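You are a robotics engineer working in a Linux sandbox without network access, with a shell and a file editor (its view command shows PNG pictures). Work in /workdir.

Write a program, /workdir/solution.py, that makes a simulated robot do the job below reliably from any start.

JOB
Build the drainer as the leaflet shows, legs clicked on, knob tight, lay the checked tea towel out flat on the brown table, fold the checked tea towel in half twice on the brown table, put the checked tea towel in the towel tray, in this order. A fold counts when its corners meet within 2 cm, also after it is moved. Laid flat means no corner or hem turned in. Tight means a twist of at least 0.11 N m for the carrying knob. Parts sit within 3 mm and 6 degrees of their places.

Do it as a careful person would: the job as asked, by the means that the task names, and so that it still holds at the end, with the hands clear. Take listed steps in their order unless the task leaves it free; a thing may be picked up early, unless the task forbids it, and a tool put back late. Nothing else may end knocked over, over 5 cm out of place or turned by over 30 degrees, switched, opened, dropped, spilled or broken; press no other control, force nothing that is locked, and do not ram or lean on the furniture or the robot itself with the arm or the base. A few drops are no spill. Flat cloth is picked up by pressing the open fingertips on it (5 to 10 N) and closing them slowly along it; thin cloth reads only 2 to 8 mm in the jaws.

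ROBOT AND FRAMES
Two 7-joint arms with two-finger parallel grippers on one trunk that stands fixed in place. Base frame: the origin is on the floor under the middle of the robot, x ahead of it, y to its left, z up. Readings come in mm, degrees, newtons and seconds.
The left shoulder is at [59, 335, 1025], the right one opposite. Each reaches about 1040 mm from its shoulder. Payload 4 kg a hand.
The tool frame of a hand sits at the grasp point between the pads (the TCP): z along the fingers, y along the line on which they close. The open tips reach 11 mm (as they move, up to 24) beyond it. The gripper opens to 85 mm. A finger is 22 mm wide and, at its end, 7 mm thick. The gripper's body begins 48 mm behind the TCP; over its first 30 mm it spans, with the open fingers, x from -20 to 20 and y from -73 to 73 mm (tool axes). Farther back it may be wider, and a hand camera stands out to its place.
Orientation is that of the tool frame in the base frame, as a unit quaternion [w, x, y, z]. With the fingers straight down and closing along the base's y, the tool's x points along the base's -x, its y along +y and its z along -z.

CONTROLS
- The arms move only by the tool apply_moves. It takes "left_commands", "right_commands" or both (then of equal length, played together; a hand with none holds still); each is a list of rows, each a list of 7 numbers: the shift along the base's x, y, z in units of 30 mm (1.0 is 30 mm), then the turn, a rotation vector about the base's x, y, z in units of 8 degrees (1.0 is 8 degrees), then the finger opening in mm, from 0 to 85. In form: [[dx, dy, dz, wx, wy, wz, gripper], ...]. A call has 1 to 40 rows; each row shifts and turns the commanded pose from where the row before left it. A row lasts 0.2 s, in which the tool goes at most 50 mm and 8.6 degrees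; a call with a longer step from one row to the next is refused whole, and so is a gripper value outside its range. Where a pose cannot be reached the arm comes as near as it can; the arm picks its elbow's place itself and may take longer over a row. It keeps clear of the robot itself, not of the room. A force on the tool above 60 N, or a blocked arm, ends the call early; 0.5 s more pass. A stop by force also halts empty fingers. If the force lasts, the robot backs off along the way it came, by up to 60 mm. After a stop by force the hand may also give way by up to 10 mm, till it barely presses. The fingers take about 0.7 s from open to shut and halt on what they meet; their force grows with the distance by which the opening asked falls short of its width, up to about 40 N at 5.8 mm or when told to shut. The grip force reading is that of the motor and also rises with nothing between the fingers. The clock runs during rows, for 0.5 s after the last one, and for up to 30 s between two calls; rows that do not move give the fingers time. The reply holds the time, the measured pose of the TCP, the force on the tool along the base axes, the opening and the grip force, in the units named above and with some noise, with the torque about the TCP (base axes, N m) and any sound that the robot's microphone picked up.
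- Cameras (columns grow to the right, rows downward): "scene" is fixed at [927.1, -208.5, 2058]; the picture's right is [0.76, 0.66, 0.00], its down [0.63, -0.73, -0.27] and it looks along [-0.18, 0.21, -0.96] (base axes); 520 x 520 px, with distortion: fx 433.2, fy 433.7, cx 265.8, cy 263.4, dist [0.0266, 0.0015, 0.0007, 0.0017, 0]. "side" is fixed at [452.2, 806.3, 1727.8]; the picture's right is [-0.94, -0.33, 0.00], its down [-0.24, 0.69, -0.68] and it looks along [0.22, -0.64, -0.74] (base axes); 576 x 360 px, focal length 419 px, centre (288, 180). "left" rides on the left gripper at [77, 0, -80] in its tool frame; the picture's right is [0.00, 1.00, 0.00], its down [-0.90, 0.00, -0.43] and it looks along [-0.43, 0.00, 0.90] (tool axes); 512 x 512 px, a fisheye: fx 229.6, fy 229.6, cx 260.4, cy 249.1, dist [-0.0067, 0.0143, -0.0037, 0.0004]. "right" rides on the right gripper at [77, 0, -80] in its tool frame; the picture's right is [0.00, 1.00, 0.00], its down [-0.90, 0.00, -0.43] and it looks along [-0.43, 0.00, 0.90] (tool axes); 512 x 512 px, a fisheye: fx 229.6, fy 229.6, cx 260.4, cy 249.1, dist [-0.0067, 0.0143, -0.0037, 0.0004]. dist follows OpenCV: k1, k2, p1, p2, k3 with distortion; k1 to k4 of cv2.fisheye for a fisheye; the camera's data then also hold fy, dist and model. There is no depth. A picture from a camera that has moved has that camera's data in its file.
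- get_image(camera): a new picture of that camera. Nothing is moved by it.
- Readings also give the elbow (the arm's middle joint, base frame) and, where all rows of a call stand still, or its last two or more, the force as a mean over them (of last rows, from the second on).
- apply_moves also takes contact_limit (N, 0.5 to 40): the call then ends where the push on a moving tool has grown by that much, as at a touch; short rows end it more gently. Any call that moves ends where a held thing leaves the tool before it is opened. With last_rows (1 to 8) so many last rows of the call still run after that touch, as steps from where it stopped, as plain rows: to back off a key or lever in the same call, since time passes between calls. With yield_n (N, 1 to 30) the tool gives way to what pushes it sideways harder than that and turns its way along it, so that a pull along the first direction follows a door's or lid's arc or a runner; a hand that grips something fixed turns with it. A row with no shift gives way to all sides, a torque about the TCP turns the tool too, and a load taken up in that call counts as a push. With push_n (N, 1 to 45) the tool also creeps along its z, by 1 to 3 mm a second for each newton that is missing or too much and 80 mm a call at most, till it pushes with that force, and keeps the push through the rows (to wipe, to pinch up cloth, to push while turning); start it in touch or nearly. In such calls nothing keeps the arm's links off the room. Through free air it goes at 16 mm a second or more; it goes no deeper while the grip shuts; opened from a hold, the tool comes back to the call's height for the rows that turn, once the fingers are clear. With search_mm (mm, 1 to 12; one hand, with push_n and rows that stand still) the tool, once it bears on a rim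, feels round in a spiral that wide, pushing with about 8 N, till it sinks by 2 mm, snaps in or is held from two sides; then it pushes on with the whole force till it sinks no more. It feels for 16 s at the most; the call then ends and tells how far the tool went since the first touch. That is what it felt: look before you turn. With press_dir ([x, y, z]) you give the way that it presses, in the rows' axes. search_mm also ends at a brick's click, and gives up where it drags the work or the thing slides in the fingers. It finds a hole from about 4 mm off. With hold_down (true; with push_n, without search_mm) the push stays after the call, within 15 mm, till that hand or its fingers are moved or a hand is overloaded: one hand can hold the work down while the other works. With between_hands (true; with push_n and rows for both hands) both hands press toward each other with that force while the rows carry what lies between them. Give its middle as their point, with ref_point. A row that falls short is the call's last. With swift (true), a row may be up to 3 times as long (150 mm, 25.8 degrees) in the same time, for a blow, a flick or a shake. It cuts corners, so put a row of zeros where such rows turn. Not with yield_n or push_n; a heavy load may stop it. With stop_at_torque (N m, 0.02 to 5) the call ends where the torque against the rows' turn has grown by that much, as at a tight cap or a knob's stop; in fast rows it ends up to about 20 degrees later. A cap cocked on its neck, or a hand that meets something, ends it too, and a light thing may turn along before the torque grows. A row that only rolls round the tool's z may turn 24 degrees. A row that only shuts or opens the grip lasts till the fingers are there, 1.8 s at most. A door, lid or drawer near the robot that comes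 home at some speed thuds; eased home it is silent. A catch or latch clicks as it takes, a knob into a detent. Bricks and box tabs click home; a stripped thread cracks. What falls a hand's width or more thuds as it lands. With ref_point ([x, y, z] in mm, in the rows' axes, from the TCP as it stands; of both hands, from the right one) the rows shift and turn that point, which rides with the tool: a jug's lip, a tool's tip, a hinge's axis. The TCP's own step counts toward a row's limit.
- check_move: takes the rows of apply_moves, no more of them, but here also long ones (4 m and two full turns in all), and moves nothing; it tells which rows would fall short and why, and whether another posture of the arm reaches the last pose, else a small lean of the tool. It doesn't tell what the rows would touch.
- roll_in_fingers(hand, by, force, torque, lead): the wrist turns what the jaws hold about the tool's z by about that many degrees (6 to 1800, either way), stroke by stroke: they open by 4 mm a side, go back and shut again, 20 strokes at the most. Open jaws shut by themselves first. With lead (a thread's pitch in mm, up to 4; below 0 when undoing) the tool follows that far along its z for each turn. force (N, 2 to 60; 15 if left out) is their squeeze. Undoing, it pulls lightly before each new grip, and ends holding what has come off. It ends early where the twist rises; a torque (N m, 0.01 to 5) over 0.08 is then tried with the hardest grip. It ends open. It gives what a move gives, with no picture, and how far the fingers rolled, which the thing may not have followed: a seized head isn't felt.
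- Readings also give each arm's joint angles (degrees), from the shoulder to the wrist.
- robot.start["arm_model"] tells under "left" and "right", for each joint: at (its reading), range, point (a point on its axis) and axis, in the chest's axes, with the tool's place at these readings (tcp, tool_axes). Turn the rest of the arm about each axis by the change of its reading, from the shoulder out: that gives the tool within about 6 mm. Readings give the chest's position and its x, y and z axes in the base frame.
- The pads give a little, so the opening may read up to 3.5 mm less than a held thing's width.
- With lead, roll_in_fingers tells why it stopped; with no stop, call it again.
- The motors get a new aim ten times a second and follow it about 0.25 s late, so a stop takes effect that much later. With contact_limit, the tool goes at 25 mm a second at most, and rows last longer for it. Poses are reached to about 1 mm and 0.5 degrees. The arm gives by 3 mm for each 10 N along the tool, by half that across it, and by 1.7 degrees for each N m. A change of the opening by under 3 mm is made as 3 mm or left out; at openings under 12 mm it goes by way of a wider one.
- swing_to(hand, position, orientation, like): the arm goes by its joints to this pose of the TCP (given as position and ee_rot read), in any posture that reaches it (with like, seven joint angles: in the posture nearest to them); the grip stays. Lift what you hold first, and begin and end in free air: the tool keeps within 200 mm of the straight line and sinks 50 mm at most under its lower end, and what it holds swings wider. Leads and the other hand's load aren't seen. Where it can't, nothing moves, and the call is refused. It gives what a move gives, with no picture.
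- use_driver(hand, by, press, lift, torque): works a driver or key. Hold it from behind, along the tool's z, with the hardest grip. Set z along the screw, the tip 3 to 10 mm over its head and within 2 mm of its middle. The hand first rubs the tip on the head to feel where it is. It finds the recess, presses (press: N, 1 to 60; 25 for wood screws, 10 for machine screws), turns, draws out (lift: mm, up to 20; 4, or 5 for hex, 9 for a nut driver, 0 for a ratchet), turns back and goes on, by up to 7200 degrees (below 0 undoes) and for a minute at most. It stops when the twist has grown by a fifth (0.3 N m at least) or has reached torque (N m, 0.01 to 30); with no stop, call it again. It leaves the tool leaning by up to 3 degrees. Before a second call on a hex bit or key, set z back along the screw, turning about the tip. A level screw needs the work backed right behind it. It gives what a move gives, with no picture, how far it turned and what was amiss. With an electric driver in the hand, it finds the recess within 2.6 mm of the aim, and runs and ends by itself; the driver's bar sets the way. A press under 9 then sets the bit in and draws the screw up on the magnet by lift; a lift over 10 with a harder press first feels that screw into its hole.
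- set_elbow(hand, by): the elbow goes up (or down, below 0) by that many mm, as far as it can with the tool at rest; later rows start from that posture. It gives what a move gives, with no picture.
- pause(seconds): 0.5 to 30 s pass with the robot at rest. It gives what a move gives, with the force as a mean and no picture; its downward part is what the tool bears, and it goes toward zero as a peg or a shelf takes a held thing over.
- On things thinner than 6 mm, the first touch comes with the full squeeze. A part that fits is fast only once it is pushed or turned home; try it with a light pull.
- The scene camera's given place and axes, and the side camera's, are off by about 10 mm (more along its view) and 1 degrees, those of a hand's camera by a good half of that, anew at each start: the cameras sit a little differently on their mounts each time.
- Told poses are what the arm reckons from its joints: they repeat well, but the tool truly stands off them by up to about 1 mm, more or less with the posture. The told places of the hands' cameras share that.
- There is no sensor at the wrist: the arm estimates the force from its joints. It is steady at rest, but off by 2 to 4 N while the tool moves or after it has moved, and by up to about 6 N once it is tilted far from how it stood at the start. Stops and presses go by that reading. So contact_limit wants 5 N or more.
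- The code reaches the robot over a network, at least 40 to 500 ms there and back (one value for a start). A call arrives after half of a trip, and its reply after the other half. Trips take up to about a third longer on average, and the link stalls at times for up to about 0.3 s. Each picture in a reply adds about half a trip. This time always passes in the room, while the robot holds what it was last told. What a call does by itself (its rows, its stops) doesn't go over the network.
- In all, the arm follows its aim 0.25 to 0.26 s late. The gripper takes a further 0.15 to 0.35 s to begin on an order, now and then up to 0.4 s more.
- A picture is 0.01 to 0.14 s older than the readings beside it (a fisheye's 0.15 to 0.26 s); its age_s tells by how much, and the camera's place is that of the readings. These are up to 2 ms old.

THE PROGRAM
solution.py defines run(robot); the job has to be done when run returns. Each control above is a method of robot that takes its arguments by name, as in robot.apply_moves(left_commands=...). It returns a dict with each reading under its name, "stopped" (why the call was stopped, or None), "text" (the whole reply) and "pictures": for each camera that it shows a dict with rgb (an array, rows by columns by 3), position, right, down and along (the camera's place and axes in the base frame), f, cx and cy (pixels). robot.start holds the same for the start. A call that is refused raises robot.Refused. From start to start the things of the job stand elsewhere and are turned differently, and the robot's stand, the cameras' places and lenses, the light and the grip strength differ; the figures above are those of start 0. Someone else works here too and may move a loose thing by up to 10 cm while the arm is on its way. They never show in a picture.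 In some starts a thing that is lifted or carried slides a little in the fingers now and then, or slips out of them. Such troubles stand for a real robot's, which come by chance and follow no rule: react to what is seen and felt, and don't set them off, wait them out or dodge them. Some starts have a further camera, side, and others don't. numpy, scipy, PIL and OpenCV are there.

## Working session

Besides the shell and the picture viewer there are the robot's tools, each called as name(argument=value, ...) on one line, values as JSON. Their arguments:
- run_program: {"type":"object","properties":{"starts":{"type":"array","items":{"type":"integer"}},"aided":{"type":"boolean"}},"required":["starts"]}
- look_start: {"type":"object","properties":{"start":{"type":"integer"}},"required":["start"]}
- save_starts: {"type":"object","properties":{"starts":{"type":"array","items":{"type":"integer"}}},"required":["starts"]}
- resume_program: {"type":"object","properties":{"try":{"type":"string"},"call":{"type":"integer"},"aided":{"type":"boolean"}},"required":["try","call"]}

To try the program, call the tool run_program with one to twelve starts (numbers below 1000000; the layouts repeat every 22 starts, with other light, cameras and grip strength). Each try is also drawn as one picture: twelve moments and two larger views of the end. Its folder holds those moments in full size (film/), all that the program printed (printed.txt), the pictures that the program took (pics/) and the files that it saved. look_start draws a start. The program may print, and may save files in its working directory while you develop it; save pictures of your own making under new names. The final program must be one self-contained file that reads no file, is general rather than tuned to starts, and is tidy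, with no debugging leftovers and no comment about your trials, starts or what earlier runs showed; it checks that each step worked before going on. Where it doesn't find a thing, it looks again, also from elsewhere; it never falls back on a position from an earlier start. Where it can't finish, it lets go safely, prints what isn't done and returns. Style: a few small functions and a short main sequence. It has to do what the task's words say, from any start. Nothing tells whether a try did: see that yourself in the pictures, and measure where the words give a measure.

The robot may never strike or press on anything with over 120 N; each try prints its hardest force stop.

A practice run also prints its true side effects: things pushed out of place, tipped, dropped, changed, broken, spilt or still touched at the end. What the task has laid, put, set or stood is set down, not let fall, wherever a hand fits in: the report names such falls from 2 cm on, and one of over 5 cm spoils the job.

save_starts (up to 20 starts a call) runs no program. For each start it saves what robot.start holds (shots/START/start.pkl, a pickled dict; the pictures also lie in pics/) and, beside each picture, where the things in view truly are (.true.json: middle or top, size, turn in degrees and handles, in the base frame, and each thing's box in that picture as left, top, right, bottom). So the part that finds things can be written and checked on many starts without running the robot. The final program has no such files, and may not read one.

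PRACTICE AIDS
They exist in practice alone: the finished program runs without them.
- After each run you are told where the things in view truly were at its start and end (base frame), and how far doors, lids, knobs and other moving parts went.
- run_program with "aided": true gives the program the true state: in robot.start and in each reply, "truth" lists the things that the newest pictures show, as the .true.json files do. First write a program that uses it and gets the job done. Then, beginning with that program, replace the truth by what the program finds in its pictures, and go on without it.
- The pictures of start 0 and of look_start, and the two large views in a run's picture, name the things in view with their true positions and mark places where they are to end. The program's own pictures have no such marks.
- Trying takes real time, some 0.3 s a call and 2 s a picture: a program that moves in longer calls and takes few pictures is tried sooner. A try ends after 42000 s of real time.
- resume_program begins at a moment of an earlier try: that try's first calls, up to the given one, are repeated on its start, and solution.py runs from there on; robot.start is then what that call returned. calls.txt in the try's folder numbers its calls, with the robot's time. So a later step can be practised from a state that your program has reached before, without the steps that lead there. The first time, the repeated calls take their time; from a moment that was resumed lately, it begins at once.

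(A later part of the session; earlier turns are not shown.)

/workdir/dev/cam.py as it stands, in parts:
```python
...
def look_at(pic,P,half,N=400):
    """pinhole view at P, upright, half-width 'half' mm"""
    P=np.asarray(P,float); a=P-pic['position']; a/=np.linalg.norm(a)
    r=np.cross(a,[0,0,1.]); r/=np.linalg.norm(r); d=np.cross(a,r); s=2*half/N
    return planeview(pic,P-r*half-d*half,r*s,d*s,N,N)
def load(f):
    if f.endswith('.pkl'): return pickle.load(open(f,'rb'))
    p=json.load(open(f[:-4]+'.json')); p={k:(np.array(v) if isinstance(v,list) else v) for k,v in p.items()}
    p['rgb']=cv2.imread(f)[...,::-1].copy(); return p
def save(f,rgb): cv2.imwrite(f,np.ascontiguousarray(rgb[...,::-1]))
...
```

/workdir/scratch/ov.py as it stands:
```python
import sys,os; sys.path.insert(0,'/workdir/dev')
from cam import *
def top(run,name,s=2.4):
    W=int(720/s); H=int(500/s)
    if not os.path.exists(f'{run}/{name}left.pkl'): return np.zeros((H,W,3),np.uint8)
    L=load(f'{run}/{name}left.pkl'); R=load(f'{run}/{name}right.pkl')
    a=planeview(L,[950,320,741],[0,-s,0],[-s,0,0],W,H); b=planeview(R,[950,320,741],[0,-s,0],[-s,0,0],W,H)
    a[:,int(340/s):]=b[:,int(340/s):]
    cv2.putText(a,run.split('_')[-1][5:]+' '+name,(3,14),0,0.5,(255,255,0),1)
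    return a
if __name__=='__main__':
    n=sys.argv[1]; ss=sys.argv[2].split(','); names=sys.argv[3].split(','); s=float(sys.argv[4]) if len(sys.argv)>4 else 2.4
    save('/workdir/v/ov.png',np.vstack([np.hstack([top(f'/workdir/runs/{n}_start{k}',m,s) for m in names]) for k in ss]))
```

View /workdir/v/z.png

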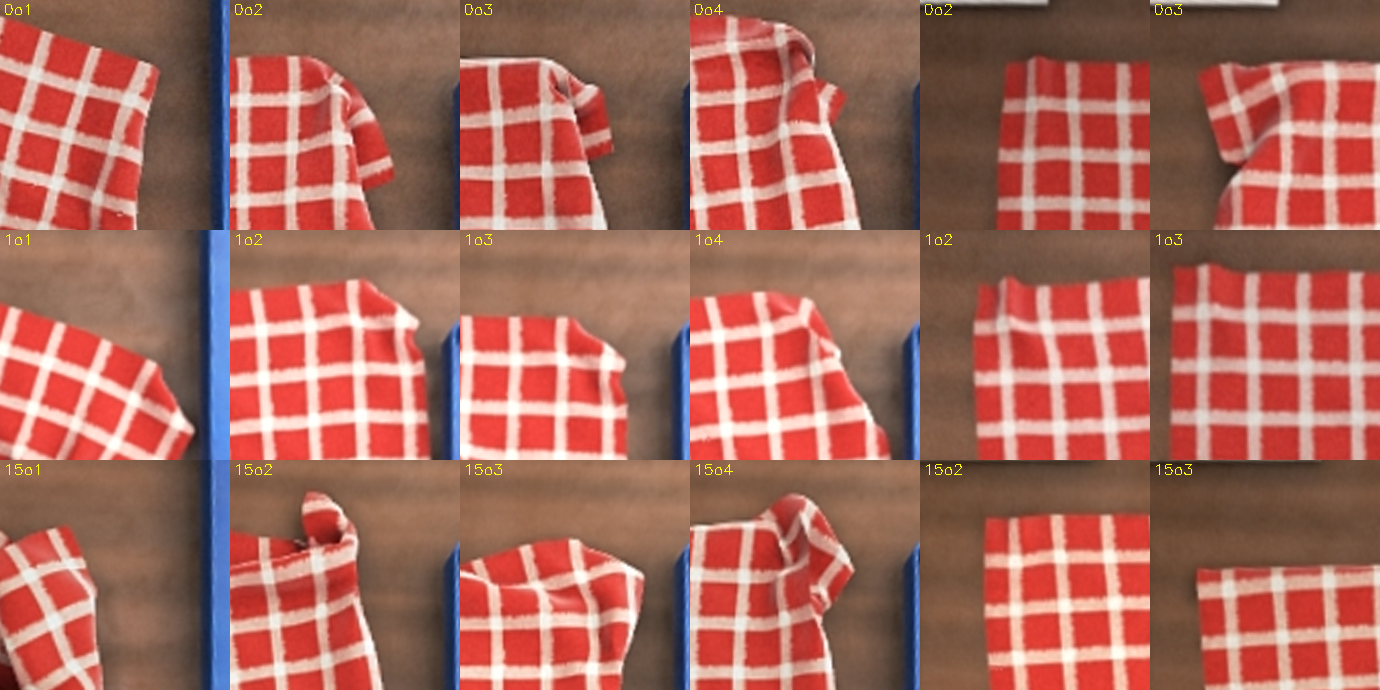

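```bash
cd /workdir; cat > scratch/z2.py <<'E'
import sys; sys.path[:0]=['/workdir/dev','/workdir/scratch']
from cam import *
from ov import top
rows=[]
for s,o in ((2,'o3'),(13,'o2')):
    r=f'/workdir/runs/010_start{s}'
    a=np.hstack([top(r,n,1.5) for n in (o,'f1','f2')])
    b=np.hstack([look_at(load(f'{r}/{n}.pkl'),P,h,360) for n,P,h in (('f1hang',[690,-20,850],300),('f2hang',[600,-20,890],200),('carryhang',[730,-420,920],200))]+[cv2.resize(load(f'{r}/end.pkl')['rgb'][40:400,76:436],(360,360))])
    rows+=[a,b[:,:a.shape[1]]]
save('/workdir/v/z.png',np.vstack(rows))
E
python3 scratch/z2.py; for s in 2 13; do grep -E "^o[23]|^f[12]|^end|sides" runs/010_start$s/log.txt | sed 's/{.*//; s/\.0//g'|cut -c1-150; done
```

```text
sides [342, 294.8, 289, 241.2] [353.1, 461.6]
o2 t 124.4 [[878, 238, 741], [794, -241, 741], [573, -299, 751], [505, 210, 742]] open 0.9 top 768 
sides [374.1, 486.3, 228.7, 513.6] [617.7, 535.7]
o3 t 159.2 [[850, 243, 741], [840, -264, 741], [514, -262, 741], [516, 231, 741]] open 0.9 top 771 
sides [334.2, 507.1, 326, 493] [606.6, 591.6]
f1 hang t 171.9 [[670, 244, 777], [659, -267, 749], [669, -281, 797], [652, 225, 783]] open 0.1 top 950 
f1 end l t 176 [535.6, 199.3, 773.7, 90.2, 0.1, 0.1] F [0.6, -0.7, 2.1] w 2.1 41.2 j7 74.4  
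f1 end r t 176 [535.2, -239.2, 773.8, -89.8, 0.2, -0.1] F [2.8, 3, 1.1] w 2.3 41.3 j7 86.8  
f1 t 182.2 [[686, 240, 741], [655, -270, 741], [620, -286, 741], [657, 229, 741]] open 0.5 top 767 
f2 hang t 203.7 [[610, 76, 773], [601, -51, 759], [557, -27, 748], [619, 12, 795]] open 0.1 top 1042 
f2 end r t 213.6 [529.5, -129.1, 779.6, -89.8, -0.2, 0.2] F [-0.6, 1.9, 3.2] w 4.4 42.9 j7 77.1  
f2 t 220.2 [[674, -136, 741], [758, -123, 741], [719, -126, 741], [655, -86, 741]] open 0.2 top 806 
end t 246.2 [[807, -393, 746], [841, -404, 748], [841, -414, 745], [768, -370, 758]] open 0.2 top 812 
end spread [35.8, 40, 10.4, 46.8, 81.1, 86.2]
sides [344.2, 509.9, 121, 418.2] [447.3, 534.3]
o2 t 110.5 [[870, 219, 741], [882, -260, 741], [538, -297, 744], [499, 208, 744]] open 1 top 760 
sides [371.2, 479.2, 346, 506.5] [613.6, 604.7]
f1 hang t 124.1 [[692, 223, 759], [716, -203, 743], [702, -248, 773], [686, 220, 763]] open 0.1 top 949 
f1 end l t 127.6 [534.9, 165.8, 774.1, 90, -0.1, -0.1] F [1.4, -1.4, 0.8] w 1.9 48.6 j7 101.5  
f1 end r t 127.6 [535.4, -204.6, 774.5, -90.1, -0.1, -0.1] F [-0.6, -0.4, 1.7] w 1.9 48.3 j7 98.4  
f1 t 133.6 [[708, 227, 741], [711, -191, 744], [674, -228, 741], [701, 219, 741]] open 0.5 top 786 
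f2 hang t 176.6 [[680, 55, 845], [704, -4, 793], [691, 3, 768], [701, 25, 835]] open 0.1 top 1068 
f2 end r t 186.4 [513.3, -130.2, 771.4, -90.1, 0, 45.3] F [-0.8, 0.9, -1.4] w 3.3 48.6 j7 75.5  
f2 t 193.8 [[590, -127, 741], [746, -67, 743], [705, -74, 741], [634, -71, 741]] open 0.2 top 793 
end t 238 [[542, -128, 741], [652, -21, 741], [669, -46, 741], [572, -56, 741]] open 0.2 top 771 
end spread [153.5, 151.2, 30.2, 78, 87.3, 97.5]
```

View /workdir/v/z.png

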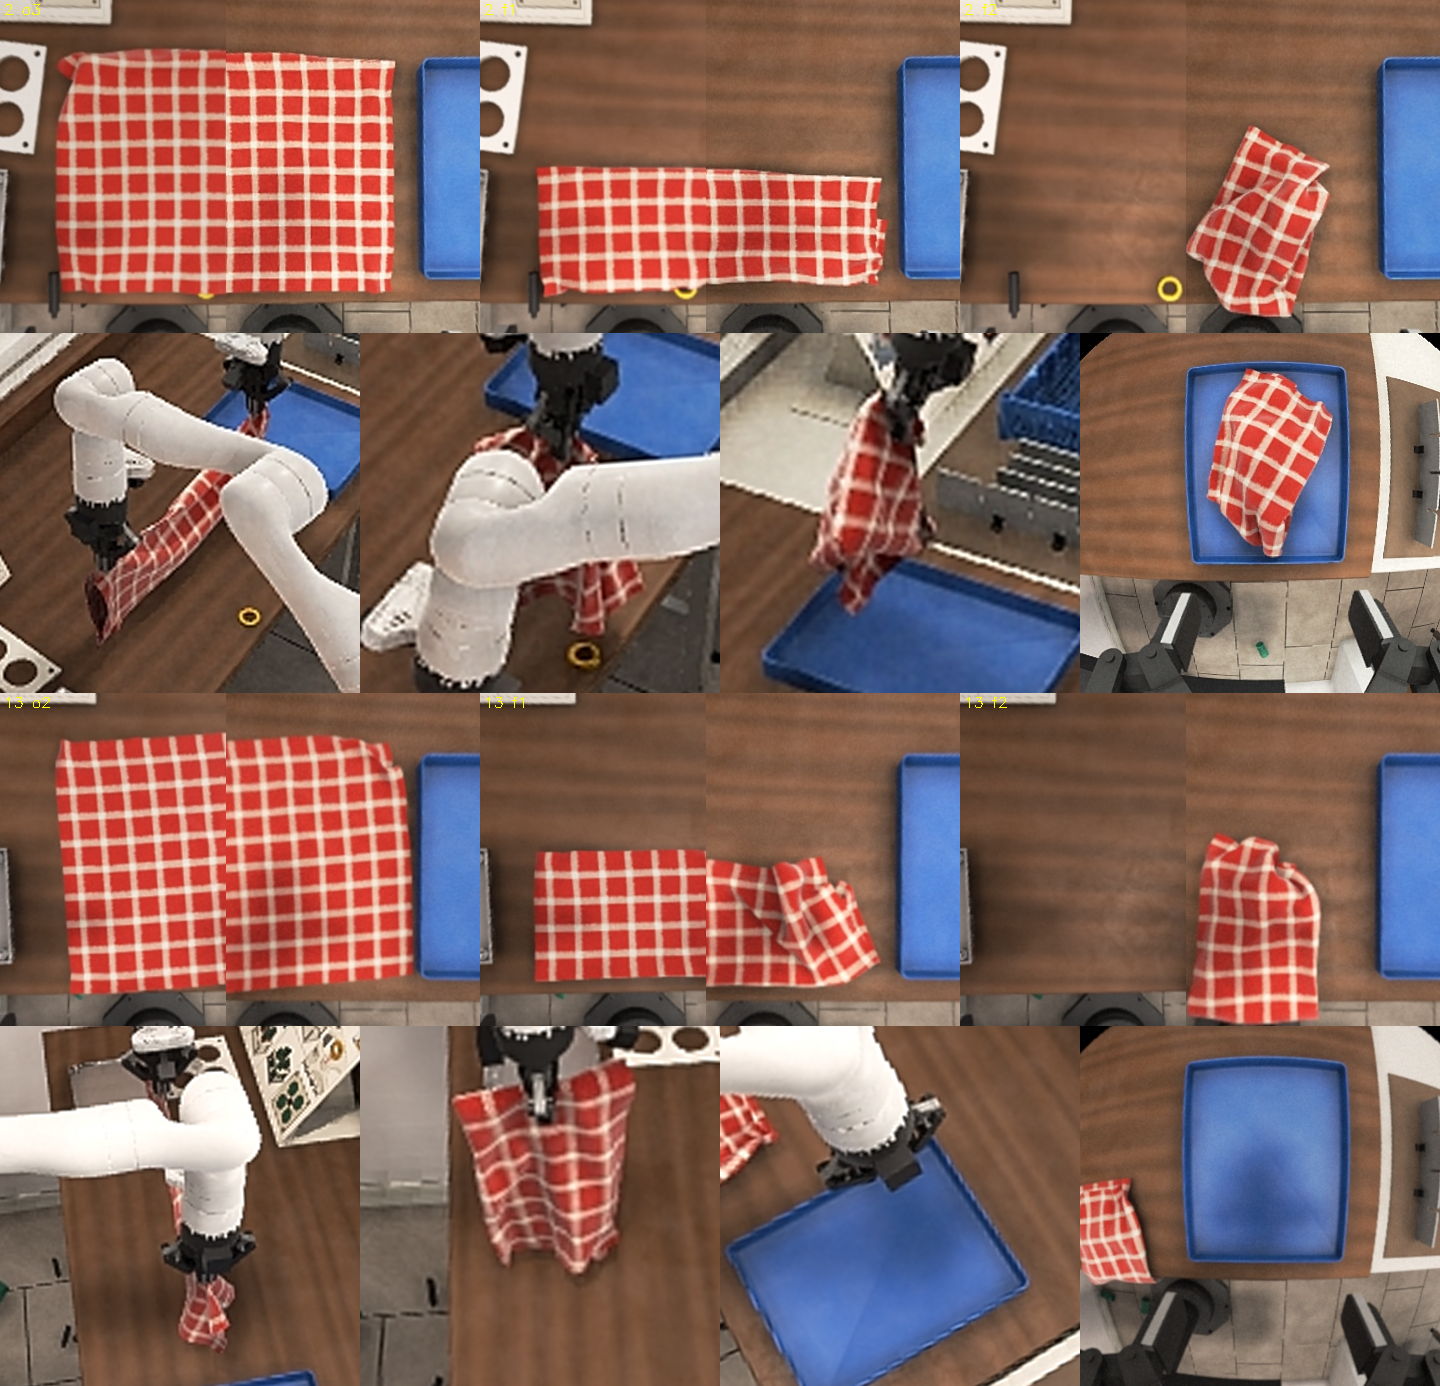

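```bash
cd /workdir
ls runs/003_start0/*.pkl runs/004_start0/*.pkl | tr '\n' ' '; python3 - <<'E'
import sys,glob; sys.path.insert(0,'/workdir/dev')
from cam import *
P=np.array([820,-30,760.]); L=[]
for f in glob.glob('/workdir/runs/00[3-8]*/*.pkl')+glob.glob('/workdir/runs/0*/o0*.pkl'):
    p=load(f)
    if 'rgb' not in p: continue
    d=P-p['position']; r=np.linalg.norm(d)
    if d@p['along']/r>.6: L.append((round(r),f,np.round(p['position']).tolist()))
for l in sorted(L)[:14]: print(l)
E
```

```text
runs/003_start0/a0.pkl runs/003_start0/a1.pkl runs/003_start0/a2.pkl runs/003_start0/a3.pkl runs/003_start0/a4.pkl runs/003_start0/a5.pkl runs/003_start0/a6.pkl runs/003_start0/a7.pkl runs/004_start0/b0.pkl runs/004_start0/b1.pkl runs/004_start0/b10.pkl runs/004_start0/b11.pkl runs/004_start0/b12.pkl runs/004_start0/b2.pkl runs/004_start0/b3.pkl runs/004_start0/b4.pkl runs/004_start0/b5.pkl runs/004_start0/b6.pkl runs/004_start0/b7.pkl runs/004_start0/b8.pkl runs/004_start0/b9.pkl (126, '/workdir/runs/008_start4/t3.pkl', [740.0, -91.0, 837.0])
(127, '/workdir/runs/008_start4/t2.pkl', [740.0, -90.0, 838.0])
(140, '/workdir/runs/008_start4/t1.pkl', [738.0, -90.0, 856.0])
(153, '/workdir/runs/008_start6/t3.pkl', [747.0, -160.0, 796.0])
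(155, '/workdir/runs/008_start6/t2.pkl', [746.0, -161.0, 798.0])
(166, '/workdir/runs/008_start2/t3.pkl', [714.0, -130.0, 839.0])
(167, '/workdir/runs/008_start2/t2.pkl', [713.0, -130.0, 840.0])
(180, '/workdir/runs/008_start6/t1.pkl', [746.0, -160.0, 860.0])
(184, '/workdir/runs/008_start2/t1.pkl', [710.0, -129.0, 869.0])
(194, '/workdir/runs/008_start4/t4.pkl', [738.0, -88.0, 926.0])
(197, '/workdir/runs/008_start5/t2.pkl', [696.0, -178.0, 798.0])
(198, '/workdir/runs/008_start5/t3.pkl', [697.0, -177.0, 809.0])
(200, '/workdir/runs/008_start1/t3.pkl', [707.0, -189.0, 807.0])
(203, '/workdir/runs/008_start1/t2.pkl', [706.0, -191.0, 807.0])
```

```bash
cd /workdir; python3 - <<'E'
import sys,glob; sys.path.insert(0,'/workdir/dev')
from cam import *
P=np.array([820,-30,760.]); L=[]
for f in glob.glob('/workdir/runs/00[34]*/*.pkl')+glob.glob('/workdir/runs/008*/t0.pkl')+glob.glob('/workdir/runs/010_start0/o0*.pkl'):
    p=load(f)
    d=P-p['position']; r=np.linalg.norm(d)
    if d@p['along']/r>.55: L.append((round(r),f,np.round(p['position']).tolist()))
L=sorted(L)[:12]
for l in L: print(l)
ims=[]
for r,f,pos in L[:6]:
    im=look_at(load(f),P,200,520); cv2.putText(im,str(pos),(3,14),0,0.5,(255,255,0),1); ims.append(im)
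save('/workdir/v/z.png',np.vstack([np.hstack(ims[:3]),np.hstack(ims[3:])]))
E
```

```text
(219, '/workdir/runs/008_start4/t0.pkl', [739.0, -90.0, 955.0])
(251, '/workdir/runs/008_start6/t0.pkl', [746.0, -161.0, 960.0])
(257, '/workdir/runs/008_start2/t0.pkl', [712.0, -130.0, 971.0])
(279, '/workdir/runs/008_start5/t0.pkl', [696.0, -179.0, 960.0])
(287, '/workdir/runs/008_start1/t0.pkl', [706.0, -192.0, 968.0])
(290, '/workdir/runs/008_start3/t0.pkl', [704.0, -192.0, 970.0])
(300, '/workdir/runs/004_start0/b12.pkl', [649.0, 80.0, 981.0])
(304, '/workdir/runs/004_start0/b11.pkl', [644.0, 84.0, 980.0])
(369, '/workdir/runs/003_start0/a7.pkl', [514.0, 21.0, 960.0])
(386, '/workdir/runs/004_start0/b9.pkl', [440.0, 9.0, 812.0])
(394, '/workdir/runs/004_start0/b10.pkl', [438.0, -53.0, 854.0])
(413, '/workdir/runs/010_start0/o0right.pkl', [654.0, -171.0, 1111.0])
```

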